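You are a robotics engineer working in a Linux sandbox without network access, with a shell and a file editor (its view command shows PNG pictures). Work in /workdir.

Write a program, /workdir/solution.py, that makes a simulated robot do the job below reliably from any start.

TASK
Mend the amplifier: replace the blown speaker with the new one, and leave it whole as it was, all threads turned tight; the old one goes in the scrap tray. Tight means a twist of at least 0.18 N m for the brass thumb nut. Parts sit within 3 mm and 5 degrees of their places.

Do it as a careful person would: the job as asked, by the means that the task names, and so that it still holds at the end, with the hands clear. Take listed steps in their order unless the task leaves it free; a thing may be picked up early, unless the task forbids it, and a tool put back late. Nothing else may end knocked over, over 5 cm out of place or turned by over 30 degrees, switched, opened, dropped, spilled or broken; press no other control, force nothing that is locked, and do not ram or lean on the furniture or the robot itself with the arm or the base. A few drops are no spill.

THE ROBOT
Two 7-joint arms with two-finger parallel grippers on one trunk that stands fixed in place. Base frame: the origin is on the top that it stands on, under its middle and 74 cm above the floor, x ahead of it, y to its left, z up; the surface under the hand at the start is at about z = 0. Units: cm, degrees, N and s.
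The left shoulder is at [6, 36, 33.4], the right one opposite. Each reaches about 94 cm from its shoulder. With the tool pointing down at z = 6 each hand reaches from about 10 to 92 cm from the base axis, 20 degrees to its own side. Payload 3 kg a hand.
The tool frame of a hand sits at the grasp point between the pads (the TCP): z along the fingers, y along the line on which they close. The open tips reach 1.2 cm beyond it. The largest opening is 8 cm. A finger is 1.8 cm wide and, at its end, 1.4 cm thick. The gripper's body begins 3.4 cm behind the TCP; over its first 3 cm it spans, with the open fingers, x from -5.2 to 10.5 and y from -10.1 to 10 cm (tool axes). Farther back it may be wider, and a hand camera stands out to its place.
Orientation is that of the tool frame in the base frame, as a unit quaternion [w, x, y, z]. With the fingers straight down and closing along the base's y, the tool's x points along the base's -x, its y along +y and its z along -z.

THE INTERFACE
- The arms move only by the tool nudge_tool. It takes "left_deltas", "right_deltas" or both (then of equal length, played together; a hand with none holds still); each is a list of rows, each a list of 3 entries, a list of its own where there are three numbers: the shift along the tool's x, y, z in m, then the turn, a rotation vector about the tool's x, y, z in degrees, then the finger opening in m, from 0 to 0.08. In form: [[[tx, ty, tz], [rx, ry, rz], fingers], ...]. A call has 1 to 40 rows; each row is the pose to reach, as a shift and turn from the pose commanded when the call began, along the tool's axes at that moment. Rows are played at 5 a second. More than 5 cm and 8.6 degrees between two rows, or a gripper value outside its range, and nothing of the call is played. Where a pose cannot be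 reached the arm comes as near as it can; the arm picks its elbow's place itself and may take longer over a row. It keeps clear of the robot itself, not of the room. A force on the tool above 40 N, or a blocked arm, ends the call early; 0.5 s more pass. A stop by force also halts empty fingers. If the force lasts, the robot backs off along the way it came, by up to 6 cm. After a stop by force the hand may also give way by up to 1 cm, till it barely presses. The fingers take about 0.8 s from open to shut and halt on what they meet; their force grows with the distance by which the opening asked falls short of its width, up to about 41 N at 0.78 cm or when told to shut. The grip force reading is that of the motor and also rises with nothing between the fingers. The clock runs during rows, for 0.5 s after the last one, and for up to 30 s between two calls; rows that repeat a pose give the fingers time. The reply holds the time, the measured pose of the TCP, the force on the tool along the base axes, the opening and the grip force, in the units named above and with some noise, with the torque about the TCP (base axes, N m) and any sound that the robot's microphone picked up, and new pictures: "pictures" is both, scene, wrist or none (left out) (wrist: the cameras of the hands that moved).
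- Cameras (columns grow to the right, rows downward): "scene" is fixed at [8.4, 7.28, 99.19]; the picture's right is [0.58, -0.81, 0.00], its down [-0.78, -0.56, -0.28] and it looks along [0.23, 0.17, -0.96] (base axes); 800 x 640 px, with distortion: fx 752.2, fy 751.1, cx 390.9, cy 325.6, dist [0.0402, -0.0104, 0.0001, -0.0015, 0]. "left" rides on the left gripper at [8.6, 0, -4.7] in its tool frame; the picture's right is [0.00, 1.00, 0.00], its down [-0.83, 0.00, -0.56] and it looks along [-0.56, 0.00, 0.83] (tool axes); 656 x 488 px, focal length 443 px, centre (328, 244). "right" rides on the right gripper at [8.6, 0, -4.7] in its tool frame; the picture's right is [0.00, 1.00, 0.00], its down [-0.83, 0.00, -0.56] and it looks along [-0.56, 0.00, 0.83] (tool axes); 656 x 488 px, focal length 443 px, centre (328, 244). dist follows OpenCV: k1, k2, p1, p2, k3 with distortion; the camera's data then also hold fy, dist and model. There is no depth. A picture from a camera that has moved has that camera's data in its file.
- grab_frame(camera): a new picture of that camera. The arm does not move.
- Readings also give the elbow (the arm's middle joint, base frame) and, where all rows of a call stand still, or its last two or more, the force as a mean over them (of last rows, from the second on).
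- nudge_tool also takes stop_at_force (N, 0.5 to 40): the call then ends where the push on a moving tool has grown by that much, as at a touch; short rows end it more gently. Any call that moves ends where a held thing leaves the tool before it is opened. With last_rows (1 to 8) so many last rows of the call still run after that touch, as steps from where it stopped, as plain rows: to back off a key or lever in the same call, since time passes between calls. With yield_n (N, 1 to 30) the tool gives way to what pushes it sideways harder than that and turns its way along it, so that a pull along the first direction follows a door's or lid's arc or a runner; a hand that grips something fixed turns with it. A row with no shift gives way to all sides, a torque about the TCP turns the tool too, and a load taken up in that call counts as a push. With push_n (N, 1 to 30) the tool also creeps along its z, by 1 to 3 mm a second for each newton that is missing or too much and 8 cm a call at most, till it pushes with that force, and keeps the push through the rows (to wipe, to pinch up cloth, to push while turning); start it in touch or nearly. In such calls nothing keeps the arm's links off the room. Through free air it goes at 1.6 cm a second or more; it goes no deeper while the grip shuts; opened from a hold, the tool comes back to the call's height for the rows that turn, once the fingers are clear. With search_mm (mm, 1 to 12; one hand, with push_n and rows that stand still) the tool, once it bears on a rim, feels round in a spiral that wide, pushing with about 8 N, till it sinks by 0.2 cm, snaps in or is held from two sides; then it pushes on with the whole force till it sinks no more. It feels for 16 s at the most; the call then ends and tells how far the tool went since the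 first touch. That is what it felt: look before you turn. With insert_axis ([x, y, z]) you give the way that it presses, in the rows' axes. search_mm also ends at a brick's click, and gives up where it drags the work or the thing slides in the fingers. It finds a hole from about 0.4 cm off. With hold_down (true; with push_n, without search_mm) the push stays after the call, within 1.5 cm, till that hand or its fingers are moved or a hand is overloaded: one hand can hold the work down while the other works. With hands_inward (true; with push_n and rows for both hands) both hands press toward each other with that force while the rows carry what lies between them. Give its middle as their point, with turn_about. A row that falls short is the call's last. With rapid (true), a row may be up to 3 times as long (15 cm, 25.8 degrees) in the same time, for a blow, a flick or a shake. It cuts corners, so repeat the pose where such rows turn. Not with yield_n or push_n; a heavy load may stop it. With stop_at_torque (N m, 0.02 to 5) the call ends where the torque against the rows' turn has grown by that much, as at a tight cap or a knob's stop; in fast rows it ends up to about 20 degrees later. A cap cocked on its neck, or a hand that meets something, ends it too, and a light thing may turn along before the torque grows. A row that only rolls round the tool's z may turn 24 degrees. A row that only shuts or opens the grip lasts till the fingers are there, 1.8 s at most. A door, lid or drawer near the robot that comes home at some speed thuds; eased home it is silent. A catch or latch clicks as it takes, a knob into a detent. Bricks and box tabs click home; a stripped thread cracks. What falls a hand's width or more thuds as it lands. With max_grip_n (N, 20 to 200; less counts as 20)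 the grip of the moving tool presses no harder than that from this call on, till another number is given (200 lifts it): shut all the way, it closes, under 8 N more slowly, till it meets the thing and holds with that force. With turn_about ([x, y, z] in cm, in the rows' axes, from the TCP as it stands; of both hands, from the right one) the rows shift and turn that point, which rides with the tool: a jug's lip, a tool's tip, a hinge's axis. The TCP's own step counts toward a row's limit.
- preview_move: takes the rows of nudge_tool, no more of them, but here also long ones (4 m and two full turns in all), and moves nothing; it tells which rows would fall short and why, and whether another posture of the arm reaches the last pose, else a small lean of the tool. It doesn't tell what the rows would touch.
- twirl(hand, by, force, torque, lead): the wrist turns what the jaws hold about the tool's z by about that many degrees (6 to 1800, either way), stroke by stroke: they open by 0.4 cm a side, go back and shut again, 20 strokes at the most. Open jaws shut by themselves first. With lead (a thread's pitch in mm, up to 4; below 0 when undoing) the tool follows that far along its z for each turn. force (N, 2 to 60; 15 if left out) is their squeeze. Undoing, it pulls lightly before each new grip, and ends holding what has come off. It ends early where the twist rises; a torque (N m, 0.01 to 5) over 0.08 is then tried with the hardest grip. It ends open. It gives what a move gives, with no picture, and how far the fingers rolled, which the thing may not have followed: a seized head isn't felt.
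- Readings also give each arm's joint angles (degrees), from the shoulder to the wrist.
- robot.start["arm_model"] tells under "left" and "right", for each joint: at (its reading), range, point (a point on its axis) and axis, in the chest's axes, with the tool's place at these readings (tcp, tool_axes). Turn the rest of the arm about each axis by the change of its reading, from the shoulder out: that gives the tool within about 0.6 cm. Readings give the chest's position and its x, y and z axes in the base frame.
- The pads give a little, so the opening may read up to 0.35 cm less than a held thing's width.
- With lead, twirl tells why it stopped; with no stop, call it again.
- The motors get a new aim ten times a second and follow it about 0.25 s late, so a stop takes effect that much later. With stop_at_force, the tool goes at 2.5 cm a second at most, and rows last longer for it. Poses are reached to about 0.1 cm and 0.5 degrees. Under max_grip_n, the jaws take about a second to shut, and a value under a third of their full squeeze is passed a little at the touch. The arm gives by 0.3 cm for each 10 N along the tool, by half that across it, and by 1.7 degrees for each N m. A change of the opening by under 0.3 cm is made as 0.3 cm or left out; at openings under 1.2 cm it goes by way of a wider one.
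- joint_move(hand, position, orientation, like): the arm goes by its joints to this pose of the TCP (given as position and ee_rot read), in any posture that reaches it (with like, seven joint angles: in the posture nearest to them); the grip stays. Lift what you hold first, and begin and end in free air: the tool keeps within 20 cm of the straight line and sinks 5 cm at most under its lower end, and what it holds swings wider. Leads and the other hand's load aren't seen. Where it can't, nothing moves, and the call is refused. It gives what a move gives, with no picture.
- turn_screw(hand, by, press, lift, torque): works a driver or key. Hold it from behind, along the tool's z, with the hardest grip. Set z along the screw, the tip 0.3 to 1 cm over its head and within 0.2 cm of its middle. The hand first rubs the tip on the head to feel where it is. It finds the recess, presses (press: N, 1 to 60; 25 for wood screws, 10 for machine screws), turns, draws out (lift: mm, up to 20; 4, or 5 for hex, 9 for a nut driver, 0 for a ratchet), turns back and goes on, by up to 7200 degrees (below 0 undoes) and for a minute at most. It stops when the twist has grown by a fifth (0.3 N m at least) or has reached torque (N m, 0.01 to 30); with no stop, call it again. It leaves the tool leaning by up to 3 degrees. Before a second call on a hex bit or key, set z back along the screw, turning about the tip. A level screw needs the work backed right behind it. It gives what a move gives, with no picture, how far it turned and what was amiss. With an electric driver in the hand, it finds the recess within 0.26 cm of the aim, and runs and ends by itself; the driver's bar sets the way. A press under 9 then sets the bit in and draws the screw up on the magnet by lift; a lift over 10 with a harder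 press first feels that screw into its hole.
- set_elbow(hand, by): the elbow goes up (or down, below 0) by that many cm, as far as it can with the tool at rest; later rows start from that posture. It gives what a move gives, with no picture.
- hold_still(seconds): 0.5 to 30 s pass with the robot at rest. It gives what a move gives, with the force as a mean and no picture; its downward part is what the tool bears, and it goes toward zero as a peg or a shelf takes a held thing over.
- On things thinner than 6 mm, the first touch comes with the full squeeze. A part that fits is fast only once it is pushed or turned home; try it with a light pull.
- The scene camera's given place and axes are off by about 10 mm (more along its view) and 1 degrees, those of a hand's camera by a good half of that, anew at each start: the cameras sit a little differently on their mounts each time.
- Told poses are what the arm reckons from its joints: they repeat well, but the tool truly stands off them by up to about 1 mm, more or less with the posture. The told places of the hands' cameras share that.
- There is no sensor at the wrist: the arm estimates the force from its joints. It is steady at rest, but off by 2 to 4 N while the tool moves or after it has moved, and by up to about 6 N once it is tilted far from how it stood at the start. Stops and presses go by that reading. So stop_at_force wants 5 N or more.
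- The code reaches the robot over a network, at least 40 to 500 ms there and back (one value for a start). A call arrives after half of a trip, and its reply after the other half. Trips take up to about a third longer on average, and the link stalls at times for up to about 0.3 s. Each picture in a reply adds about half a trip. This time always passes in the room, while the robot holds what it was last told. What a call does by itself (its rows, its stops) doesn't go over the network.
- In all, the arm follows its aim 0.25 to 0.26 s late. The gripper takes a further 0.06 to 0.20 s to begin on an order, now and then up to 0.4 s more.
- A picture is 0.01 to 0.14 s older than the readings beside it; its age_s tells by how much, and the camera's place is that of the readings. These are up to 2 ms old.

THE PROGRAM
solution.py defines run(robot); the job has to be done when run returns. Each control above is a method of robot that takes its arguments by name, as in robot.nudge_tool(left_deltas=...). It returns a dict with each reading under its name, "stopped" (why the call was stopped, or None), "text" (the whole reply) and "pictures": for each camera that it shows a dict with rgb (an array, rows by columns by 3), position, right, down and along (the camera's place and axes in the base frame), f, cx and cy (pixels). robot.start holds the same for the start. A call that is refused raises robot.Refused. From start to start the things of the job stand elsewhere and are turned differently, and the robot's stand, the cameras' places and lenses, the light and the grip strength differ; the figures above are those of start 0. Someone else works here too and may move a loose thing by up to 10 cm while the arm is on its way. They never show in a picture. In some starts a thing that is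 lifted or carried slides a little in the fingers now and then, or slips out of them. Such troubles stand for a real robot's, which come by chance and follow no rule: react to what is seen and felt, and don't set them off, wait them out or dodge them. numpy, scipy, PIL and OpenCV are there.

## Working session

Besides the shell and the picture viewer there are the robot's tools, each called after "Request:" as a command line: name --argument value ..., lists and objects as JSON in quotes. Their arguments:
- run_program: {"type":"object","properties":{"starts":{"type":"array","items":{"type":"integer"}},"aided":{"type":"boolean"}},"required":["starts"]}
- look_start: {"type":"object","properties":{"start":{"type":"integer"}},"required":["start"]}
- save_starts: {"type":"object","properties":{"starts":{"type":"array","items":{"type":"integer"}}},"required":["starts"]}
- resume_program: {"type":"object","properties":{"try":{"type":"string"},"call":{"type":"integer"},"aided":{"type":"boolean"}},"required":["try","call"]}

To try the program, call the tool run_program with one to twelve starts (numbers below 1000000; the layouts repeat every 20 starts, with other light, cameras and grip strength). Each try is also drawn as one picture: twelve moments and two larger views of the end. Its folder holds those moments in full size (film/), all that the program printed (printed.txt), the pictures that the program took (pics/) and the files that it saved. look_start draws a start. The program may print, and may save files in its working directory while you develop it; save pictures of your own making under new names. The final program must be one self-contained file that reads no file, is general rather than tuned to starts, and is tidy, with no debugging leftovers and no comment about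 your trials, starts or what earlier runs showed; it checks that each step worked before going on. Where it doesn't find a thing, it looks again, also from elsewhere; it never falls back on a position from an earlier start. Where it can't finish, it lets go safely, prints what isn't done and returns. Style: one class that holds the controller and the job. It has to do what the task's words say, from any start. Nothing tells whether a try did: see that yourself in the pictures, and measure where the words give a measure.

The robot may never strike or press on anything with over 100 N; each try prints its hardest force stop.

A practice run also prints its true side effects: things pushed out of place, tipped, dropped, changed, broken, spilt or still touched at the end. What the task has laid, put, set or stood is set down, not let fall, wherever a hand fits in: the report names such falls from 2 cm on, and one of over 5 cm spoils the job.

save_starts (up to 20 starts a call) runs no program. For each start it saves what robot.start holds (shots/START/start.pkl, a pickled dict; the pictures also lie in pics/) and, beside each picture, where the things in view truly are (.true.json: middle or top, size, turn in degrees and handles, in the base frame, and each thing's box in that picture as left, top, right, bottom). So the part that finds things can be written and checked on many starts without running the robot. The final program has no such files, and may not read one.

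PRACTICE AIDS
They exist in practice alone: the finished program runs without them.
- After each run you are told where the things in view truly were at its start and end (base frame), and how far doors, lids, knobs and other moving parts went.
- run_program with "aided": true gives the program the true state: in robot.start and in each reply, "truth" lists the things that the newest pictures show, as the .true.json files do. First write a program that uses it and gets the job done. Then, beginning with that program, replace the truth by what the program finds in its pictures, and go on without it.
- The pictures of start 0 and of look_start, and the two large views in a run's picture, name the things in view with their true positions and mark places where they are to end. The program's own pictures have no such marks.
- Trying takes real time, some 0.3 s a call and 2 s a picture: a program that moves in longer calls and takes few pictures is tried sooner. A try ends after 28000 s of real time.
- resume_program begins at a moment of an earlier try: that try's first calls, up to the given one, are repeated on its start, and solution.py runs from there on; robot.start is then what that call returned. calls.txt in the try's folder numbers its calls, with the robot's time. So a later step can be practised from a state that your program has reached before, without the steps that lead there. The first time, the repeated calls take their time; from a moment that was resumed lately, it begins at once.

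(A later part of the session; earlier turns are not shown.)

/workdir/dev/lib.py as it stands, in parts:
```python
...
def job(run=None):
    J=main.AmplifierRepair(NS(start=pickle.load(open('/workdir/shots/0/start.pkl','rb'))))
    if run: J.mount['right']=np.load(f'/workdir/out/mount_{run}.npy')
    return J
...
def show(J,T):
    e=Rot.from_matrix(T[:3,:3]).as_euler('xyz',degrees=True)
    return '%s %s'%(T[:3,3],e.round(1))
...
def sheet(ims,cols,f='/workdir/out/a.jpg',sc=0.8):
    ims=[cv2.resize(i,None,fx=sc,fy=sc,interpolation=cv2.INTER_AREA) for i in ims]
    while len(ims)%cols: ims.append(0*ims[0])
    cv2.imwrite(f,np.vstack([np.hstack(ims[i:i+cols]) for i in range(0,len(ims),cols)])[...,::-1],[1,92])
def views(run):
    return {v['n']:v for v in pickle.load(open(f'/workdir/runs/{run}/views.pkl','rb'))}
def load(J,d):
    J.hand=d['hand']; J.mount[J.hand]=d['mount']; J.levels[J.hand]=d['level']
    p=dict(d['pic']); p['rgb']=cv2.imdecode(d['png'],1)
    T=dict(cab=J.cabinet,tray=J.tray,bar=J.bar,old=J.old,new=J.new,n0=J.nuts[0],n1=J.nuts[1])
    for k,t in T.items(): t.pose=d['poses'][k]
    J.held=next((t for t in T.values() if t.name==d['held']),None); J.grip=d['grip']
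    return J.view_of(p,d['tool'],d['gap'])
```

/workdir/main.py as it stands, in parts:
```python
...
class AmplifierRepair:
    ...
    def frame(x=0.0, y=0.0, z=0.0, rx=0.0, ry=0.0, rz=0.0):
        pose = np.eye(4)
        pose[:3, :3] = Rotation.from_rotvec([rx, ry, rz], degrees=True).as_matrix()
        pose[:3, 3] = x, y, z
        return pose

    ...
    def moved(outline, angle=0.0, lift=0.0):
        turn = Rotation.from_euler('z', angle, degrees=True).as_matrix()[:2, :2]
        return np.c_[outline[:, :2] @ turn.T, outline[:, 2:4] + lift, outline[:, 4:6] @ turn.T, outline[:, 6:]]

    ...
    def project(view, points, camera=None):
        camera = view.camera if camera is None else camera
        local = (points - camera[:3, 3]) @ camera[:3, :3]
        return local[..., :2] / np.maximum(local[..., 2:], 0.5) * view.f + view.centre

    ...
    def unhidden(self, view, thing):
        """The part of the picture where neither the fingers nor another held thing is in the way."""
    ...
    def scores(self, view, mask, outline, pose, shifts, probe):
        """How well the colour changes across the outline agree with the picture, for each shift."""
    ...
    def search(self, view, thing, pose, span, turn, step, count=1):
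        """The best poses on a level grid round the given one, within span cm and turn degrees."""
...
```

```bash
cd /workdir && cat > dev/t_pull.py <<'E'
import re,glob
import numpy as np
rows=[]
for f in sorted(glob.glob('/workdir/runs/01[5-9]*/log.txt')):
    L=[l for l in open(f) if not l.startswith(' ')]
    def P(l): 
        g=lambda k:eval(re.search(k+r'=(\[.*?\])',l).group(1))
        return g(' p')[2],g(' F')[2],float(re.search(r'gap=(\S+)',l).group(1)),float(re.search(r' g=(\S+)',l).group(1))
    i=1
    while i<len(L)-1:
        if 'nudge n=2 {}' in L[i] and ('n=14' in L[i-1] or 'n=10' in L[i-1]) and P(L[i])[3]>15 and 2.2<P(L[i])[2]<2.7 and P(L[i-1])[3]>15 and P(L[i])[0]<11:
            z0,f0=P(L[i-1])[:2]; seq=[]
            while 'nudge n=2 {}' in L[i]: seq.append((round(P(L[i])[0]-z0,2),P(L[i])[1])); i+=1
            off='stop_at_force' in L[i] or 'n=11' in L[i]
            rows.append((f.split('/')[-2],off,f0,seq,P(L[i])[1]))
        i+=1
print(len(rows))
print('OFF'); 
for r in rows:
    if r[1]: print(r[0],r[2],r[3],r[4])
on=[r for r in rows if not r[1]]
print('ON',len(on)); print(np.percentile([r[3][-1][0] for r in on],[0,5,50,95,99,100]), np.percentile([r[3][-1][1]-r[2] for r in on],[0,5,50,95,100]), np.percentile([r[2] for r in on],[0,5,50,95,100]),np.bincount([len(r[3]) for r in on]))
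for r in on:
    if r[3][-1][0]>0.1: print(r)
E
python dev/t_pull.py
```

```text
501
OFF
015_start1 0.7 [(0.33, 0.6)] -0.7
015_start1 0.0 [(0.33, -0.2)] 0.0
015_start1 3.3 [(0.07, 0.3), (0.28, 0.4)] -0.3
015_start1 3.4 [(0.09, 0.3), (0.25, 0.1)] 0.2
015_start1 3.1 [(0.09, -0.9), (0.27, -1.0)] -0.5
015_start1 3.8 [(0.2, -0.5)] -0.3
015_start1 5.4 [(0.12, -0.2), (0.29, 0.4)] -0.8
015_start1 3.2 [(0.17, -0.8), (0.31, -0.1)] -0.2
015_start14 -1.1 [(0.37, -1.9)] 0.0
015_start14 -2.5 [(0.3, -1.5)] -0.3
015_start18 0.3 [(0.35, -1.9)] -2.4
015_start18 -1.3 [(0.29, -1.7)] -2.0
015_start2 2.9 [(0.25, 0.5)] -0.8
015_start2 1.0 [(0.3, -0.1)] -1.0
016_start21 -0.6 [(0.33, -0.3)] -0.9
016_start21 0.1 [(0.32, 0.7)] -0.7
016_start22 -0.7 [(0.34, -1.8)] -1.4
016_start22 -1.0 [(0.29, -1.9)] -1.9
016_start23 1.6 [(0.21, -0.3)] -1.5
016_start23 -0.3 [(0.31, -1.8)] -1.8
016_start24 -0.4 [(0.27, 0.4)] -0.8
016_start24 -1.1 [(0.26, -1.0)] -0.7
016_start25 -1.5 [(0.29, -2.4)] -3.5
016_start25 -0.7 [(0.31, -1.6)] -2.0
016_start26 -0.2 [(0.25, -1.8)] -0.3
016_start26 0.4 [(0.36, -0.3)] -1.8
017_start27 -1.4 [(0.35, -2.5)] -4.3
017_start27 -0.9 [(0.37, -2.2)] -3.2
017_start28 -2.0 [(0.25, -2.7)] -3.4
017_start28 0.3 [(0.23, -1.9)] -3.8
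017_start29 -1.6 [(0.26, -1.0)] -2.4
017_start29 -2.5 [(0.3, -4.2)] -2.9
017_start30 -1.1 [(0.25, -2.2)] -1.4
017_start30 -1.2 [(0.32, -1.6)] -2.0
017_start31 0.6 [(0.3, 1.2)] 0.0
017_start31 0.6 [(0.35, 0.6)] -1.0
017_start32 -0.5 [(0.23, -2.5)] -2.0
017_start32 -2.0 [(0.38, -2.5)] -0.7
017_start33 0.2 [(0.3, -0.8)] 1.2
017_start33 -0.2 [(0.36, -0.5)] -1.2
017_start34 1.2 [(0.24, -0.2)] -0.4
017_start34 1.3 [(0.3, 0.1)] -0.4
017_start36 0.9 [(0.34, 0.6)] -0.8
017_start36 0.9 [(0.28, -0.3)] -0.8
017_start37 1.4 [(0.34, 0.1)] -1.5
017_start37 1.5 [(0.29, -0.6)] -1.1
017_start39 -0.5 [(0.21, -1.8)] -0.8
017_start39 -0.2 [(0.3, -1.2)] -0.8
019_start30 0.9 [(0.24, -1.4)] -1.3
019_start30 1.1 [(0.0, -4.7), (0.2, -10.2)] -16.3
019_start32 -1.6 [(0.29, -3.8)] -3.9
019_start32 1.5 [(0.2, -0.9), (0.37, -1.4)] -2.5
019_start34 -0.5 [(0.23, -1.6)] -0.1
019_start34 -0.1 [(0.33, -0.5)] 0.6
019_start35 -0.3 [(0.36, -1.9)] -0.8
019_start35 0.1 [(0.37, -0.1)] -0.7
019_start38 1.7 [(0.22, -1.2)] -1.3
019_start39 -0.5 [(0.19, -0.8), (0.4, -0.4)] -1.1
019_start39 0.2 [(0.3, -0.7)] -0.8
ON 442
[-0.01  0.    0.    0.01  0.05  0.06] [-17.5 -12.5  -8.   -5.6  -3.4] [-3.4   -2.     0.1    4.295  7.6  ] [  0 363  69  10]
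```

```bash
cd /workdir && cat > dev/t_share.py <<'E'
import re,glob,collections
import numpy as np
D=collections.defaultdict(list)
for f in sorted(glob.glob('/workdir/runs/01[5-9]*/log.txt')):
    step=''; z=0; k=0
    for l in open(f):
        if not l.startswith(' '): z=eval(re.search(r' p=(\[.*?\])',l).group(1))[2]; n=l.split()[0]
        elif '# STEP' in l: step=l.split()[2]
        elif '# spot' in l and 'True' in l:
            name=l.split('spot ')[1].split(' True')[0]; sh=re.findall(r"'(\d\.\d\d)/(\d+)'",l)
            D[name,'far' if z>19 else 'near'].append((float(sh[-1][0]),len(sh),f.split('/')[-2][1:].replace('start',''),n))
        elif '# grip' in l:
            name=l.split('grip ')[1].split(' [')[0]; sh=[float(s) for s in re.findall(r"'(\d\.\d\d)/",l)]
            D[name,'grip'].append((max(sh),int(np.argmax(sh)),f.split('/')[-2][1:].replace('start',''),n))
        elif '# cab' in l:
            sh=[float(s) for s in re.findall(r"'(\d\.\d\d)/",l)]; D['cab','follow'].append((sh[0],0,f.split('/')[-2][1:].replace('start',''),n))
for k,v in sorted(D.items()):
    v=[x for x in v if not x[2] in('19_39','19_38','19_30')]
    print(k,len(v),np.percentile([x[0] for x in v],[0,2,10,50]).round(2),sorted(v)[:5])
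E
python dev/t_share.py; cat > dev/t_a.py <<'E'
from lib import *
J=job(); V=views('019_start39')
whole = NS(**vars(J.cabinet)); whole.sketch = np.vstack([whole.sketch, J.moved(J.bar.sketch[::2], lift=6.2)])
v=load(J,V[5]); g=V[5]['poses']['cab']; print(show(J,g))
m=J.unhidden(v,whole)
for p in J.search(v,whole,g,20,180,0.8,8):
    print(show(J,p),J.scores(v,m,whole.sketch,p,np.zeros((1,3)),0.56))
for z in (0.9,0,-0.5):
  for rz in (0,2.2,-2.2):
    p=J.search(v,whole,J.frame(30,19,z,rz=rz),1,0,0.2)[0]; print(show(J,p),J.scores(v,m,whole.sketch,p,np.zeros((1,3)),0.56))
E
cd dev; python t_a.py
```

```text
('blown speaker', 'far') 19 [0.95 0.95 0.96 0.97] [(0.95, 1, '17_37', '360'), (0.96, 1, '15_2', '390'), (0.96, 1, '16_24', '386'), (0.96, 1, '17_34', '508'), (0.97, 1, '16_25', '390')]
('blown speaker', 'grip') 46 [0.63 0.64 0.68 0.74] [(0.63, 0, '15_18', '159'), (0.64, 0, '15_18', '162'), (0.67, 0, '15_2', '162'), (0.68, 0, '17_28', '158'), (0.68, 0, '17_28', '161')]
('blown speaker', 'near') 46 [0.62 0.66 0.68 0.82] [(0.62, 1, '15_14', '152'), (0.66, 1, '17_33', '158'), (0.67, 1, '15_18', '152'), (0.67, 1, '16_26', '151'), (0.68, 1, '15_1', '154')]
('cab', 'follow') 358 [0.12 0.4  0.59 0.96] [(0.12, 0, '19_35', '218'), (0.31, 0, '16_26', '219'), (0.32, 0, '15_14', '232'), (0.32, 0, '19_34', '215'), (0.34, 0, '17_34', '224')]
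('cabinet', 'far') 417 [0.51 0.71 0.82 0.94] [(0.51, 1, '17_32', '5'), (0.52, 1, '15_14', '15'), (0.62, 1, '15_1', '5'), (0.62, 1, '15_14', '13'), (0.62, 1, '15_14', '5')]
('clamp bar', 'far') 17 [0.54 0.54 0.55 0.61] [(0.54, 1, '15_1', '449'), (0.55, 1, '15_1', '445'), (0.55, 1, '15_1', '451'), (0.55, 1, '15_2', '386'), (0.56, 1, '15_2', '388')]
('clamp bar', 'grip') 52 [0.7  0.72 0.76 0.81] [(0.7, 1, '17_34', '238'), (0.72, 0, '15_14', '143'), (0.74, 0, '17_28', '214'), (0.75, 1, '15_14', '257'), (0.76, 0, '16_22', '232')]
('clamp bar', 'near') 93 [0.71 0.75 0.78 0.88] [(0.71, 1, '19_32', '236'), (0.75, 1, '16_21', '242'), (0.75, 1, '17_32', '263'), (0.76, 1, '15_18', '244'), (0.76, 1, '17_30', '135')]
('new speaker', 'far') 82 [0.69 0.69 0.71 0.87] [(0.69, 1, '16_21', '382'), (0.69, 1, '16_26', '369'), (0.69, 1, '17_34', '506'), (0.69, 1, '17_37', '358'), (0.7, 1, '17_27', '405')]
('new speaker', 'grip') 45 [0.66 0.67 0.71 0.83] [(0.66, 0, '19_35', '218'), (0.67, 0, '17_34', '213'), (0.68, 0, '17_34', '217'), (0.71, 0, '15_14', '236'), (0.71, 0, '19_34', '204')]
('new speaker', 'near') 76 [0.82 0.84 0.86 0.9 ] [(0.82, 1, '19_35', '211'), (0.83, 1, '17_32', '205'), (0.84, 1, '15_14', '188'), (0.84, 1, '17_34', '206'), (0.84, 1, '17_36', '213')]
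('scrap tray', 'far') 44 [1. 1. 1. 1.] [(1.0, 1, '15_1', '21'), (1.0, 1, '15_14', '21'), (1.0, 1, '15_18', '21'), (1.0, 1, '15_2', '21'), (1.0, 1, '15_2', '392')]
('scrap tray', 'near') 23 [0.6  0.61 0.68 0.72] [(0.6, 1, '17_33', '165'), (0.62, 1, '16_23', '160'), (0.67, 1, '17_36', '161'), (0.7, 1, '19_35', '162'), (0.71, 1, '16_22', '159')]
('thumb nut', 'far') 44 [0.73 0.79 0.84 0.92] [(0.73, 1, '17_33', '414'), (0.8, 1, '16_22', '364'), (0.81, 2, '17_37', '358'), (0.83, 1, '16_22', '364'), (0.83, 1, '19_34', '464')]
('thumb nut', 'grip') 102 [0.68 0.69 0.7  0.94] [(0.68, 2, '19_34', '72'), (0.69, 0, '16_22', '67'), (0.69, 0, '17_29', '67'), (0.69, 0, '17_30', '67'), (0.69, 0, '17_31', '72')]
('thumb nut', 'near') 218 [0.88 0.91 0.94 1.  ] [(0.88, 1, '16_24', '76'), (0.89, 1, '15_1', '278'), (0.89, 1, '15_1', '424'), (0.89, 1, '15_1', '73'), (0.91, 1, '15_1', '23')]
[29.  22.   0.9] [0. 0. 0.]
[46.6 21.2  0.9] [0. 0. 0.] [0.43]
[29.8 17.2  0.9] [0.  0.  3.9] [0.41]
[34.6  8.4  0.9] [ 0.  0. 90.] [0.39]
[34.6 15.6  0.9] [ 0.  0. 90.] [0.39]
[34.6 23.6  0.9] [  0.   0. -90.] [0.37]
[46.6 18.   0.9] [0. 0. 0.] [0.37]
[29.8 21.2  0.9] [0. 0. 0.] [0.36]
[46.6 24.4  0.9] [0. 0. 0.] [0.36]
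[29.8 18.   0.9] [0. 0. 0.] [0.29]
[29.6 19.6  0.9] [0.  0.  2.2] [0.38]
[29.6 18.   0.9] [ 0.   0.  -2.2] [0.38]
[29.6 19.2  0. ] [0. 0. 0.] [0.7]
[29.6 19.2  0. ] [0.  0.  2.2] [0.67]
[29.6 19.2  0. ] [ 0.   0.  -2.2] [0.65]
[29.6 19.2 -0.5] [0. 0. 0.] [0.7]
[29.6 19.  -0.5] [0.  0.  2.2] [0.68]
[29.8 19.2 -0.5] [ 0.   0.  -2.2] [0.69]
```

```bash
cd /workdir && cat > dev/t_a.py <<'E'
from lib import *
J=job(); V=views('019_start38')
ims=[]
for n in (69,71,79,91):
    v=load(J,V[n]); u=J.project(v,np.array([26.6,6.3,2.1])); print(n,u)
    im=np.clip(v.image,0,255).astype(np.uint8); im=cv2.imdecode(V[n]['png'],1)
    ims.append(cv2.resize(cv2.getRectSubPix(im,(200,150),tuple(map(float,u))),None,fx=3,fy=3,interpolation=cv2.INTER_CUBIC))
sheet(ims,2,sc=1)
E
cd dev; python t_a.py
```

```text
69 [322.46 280.28]
71 [322.71 271.05]
79 [380.12   5.14]
91 [261.23 173.2 ]
```

View /workdir/out/a.jpg

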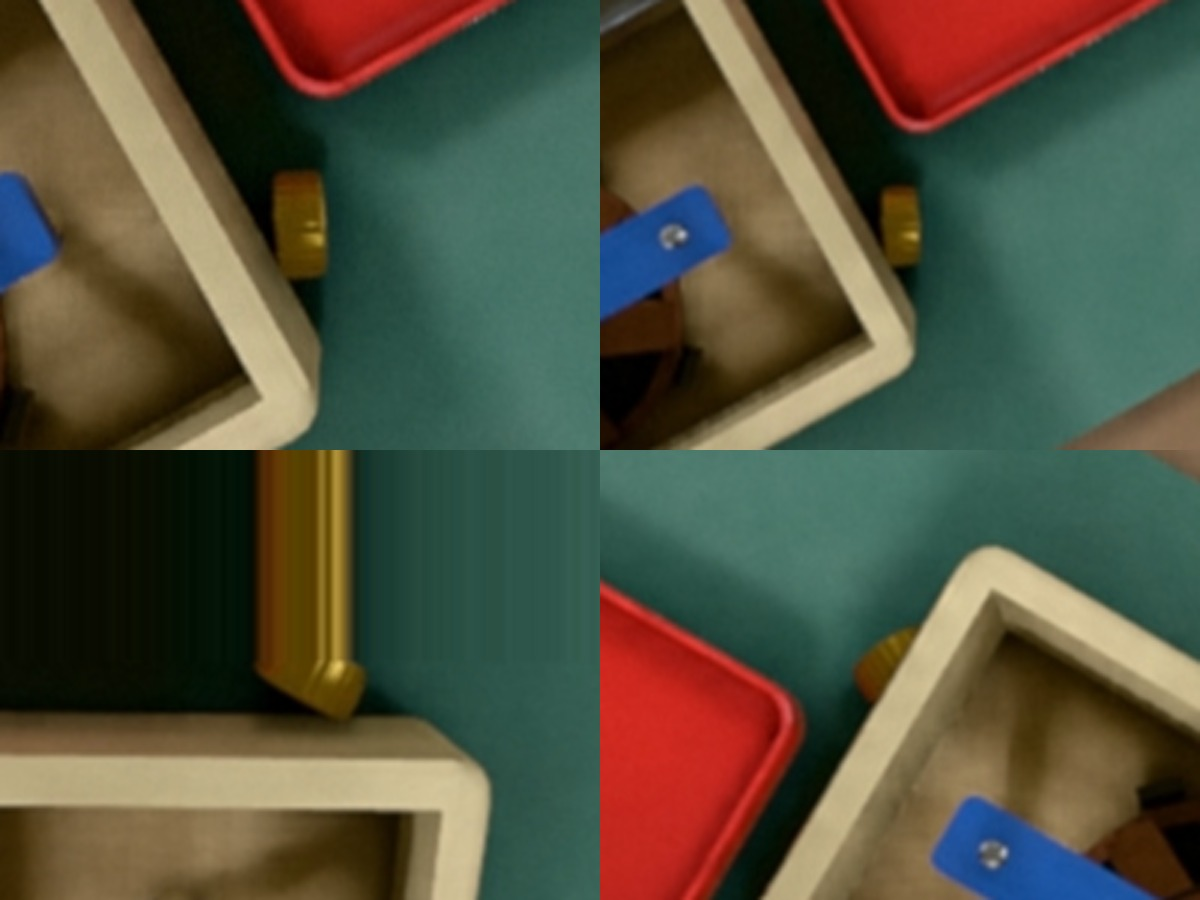

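```bash
cd /workdir && cat > dev/t_pull.py <<'E'
import re,glob
import numpy as np
rows=[];lifts=[]
def P(l): 
    g=lambda k:eval(re.search(k+r'=(\[.*?\])',l).group(1))
    return g(' p')[2],g(' F')[2],float(re.search(r'gap=(\S+)',l).group(1)),float(re.search(r' g=(\S+)',l).group(1))
for f in sorted(glob.glob('/workdir/runs/01[5-9]*/log.txt')):
    L=[l for l in open(f) if not l.startswith(' ')]
    i=1; snap=opn=0
    while i<len(L)-1:
        if 'pictures' in L[i]: snap=P(L[i])[1]
        if P(L[i])[3]<2 or 'pictures' in L[i]: opn=P(L[i])[1]
        if "force': 14" in L[i] and P(L[i])[3]>15: lifts.append((round(P(L[i])[2]),snap-P(L[i])[1],opn-P(L[i])[1]))
        if 'nudge n=2 {}' in L[i] and ('n=14' in L[i-1] or 'n=10' in L[i-1]) and P(L[i])[3]>15 and 2.2<P(L[i])[2]<2.7 and P(L[i-1])[3]>15 and P(L[i])[0]<11:
            z0,f0=P(L[i-1])[:2]; seq=[]
            while 'nudge n=2 {}' in L[i]: seq.append((round(P(L[i])[0]-z0,2),P(L[i])[1])); i+=1
            off='stop_at_force' in L[i] or 'n=11' in L[i]
            rows.append((off,snap-seq[-1][1],opn-seq[-1][1])); continue
        i+=1
R=np.array(rows,float); q=[0,1,10,50,90,98,100]
for off in (1,0):
    for c in (1,2): print(off,c,np.percentile(R[R[:,0]==off,c],q).round(1))
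A=np.array(lifts)
for w in (2,5):
    for c in (1,2): print('lift',w,c,np.sort(A[A[:,0]==w,c])[[0,1,-3,-2,-1]].round(1))
E
python dev/t_pull.py
```

```text
1 1 [-1.3 -1.2 -0.6  0.8  2.6  3.7  8.5]
1 2 [-1.2 -1.  -0.5  0.6  1.9  4.6  9.5]
0 1 [ 2.5  4.1  5.3  7.7  9.9 11.5 13.8]
0 2 [ 2.5  3.5  5.4  7.5  9.6 11.4 14.6]
lift 2 1 [-1.3 -1.   4.4  5.  14.6]
lift 2 2 [-1.3 -0.7  5.8  6.1 15.6]
lift 5 1 [0.  0.9 5.6 5.7 5.8]
lift 5 2 [0.  1.  6.  6.1 6.5]
```

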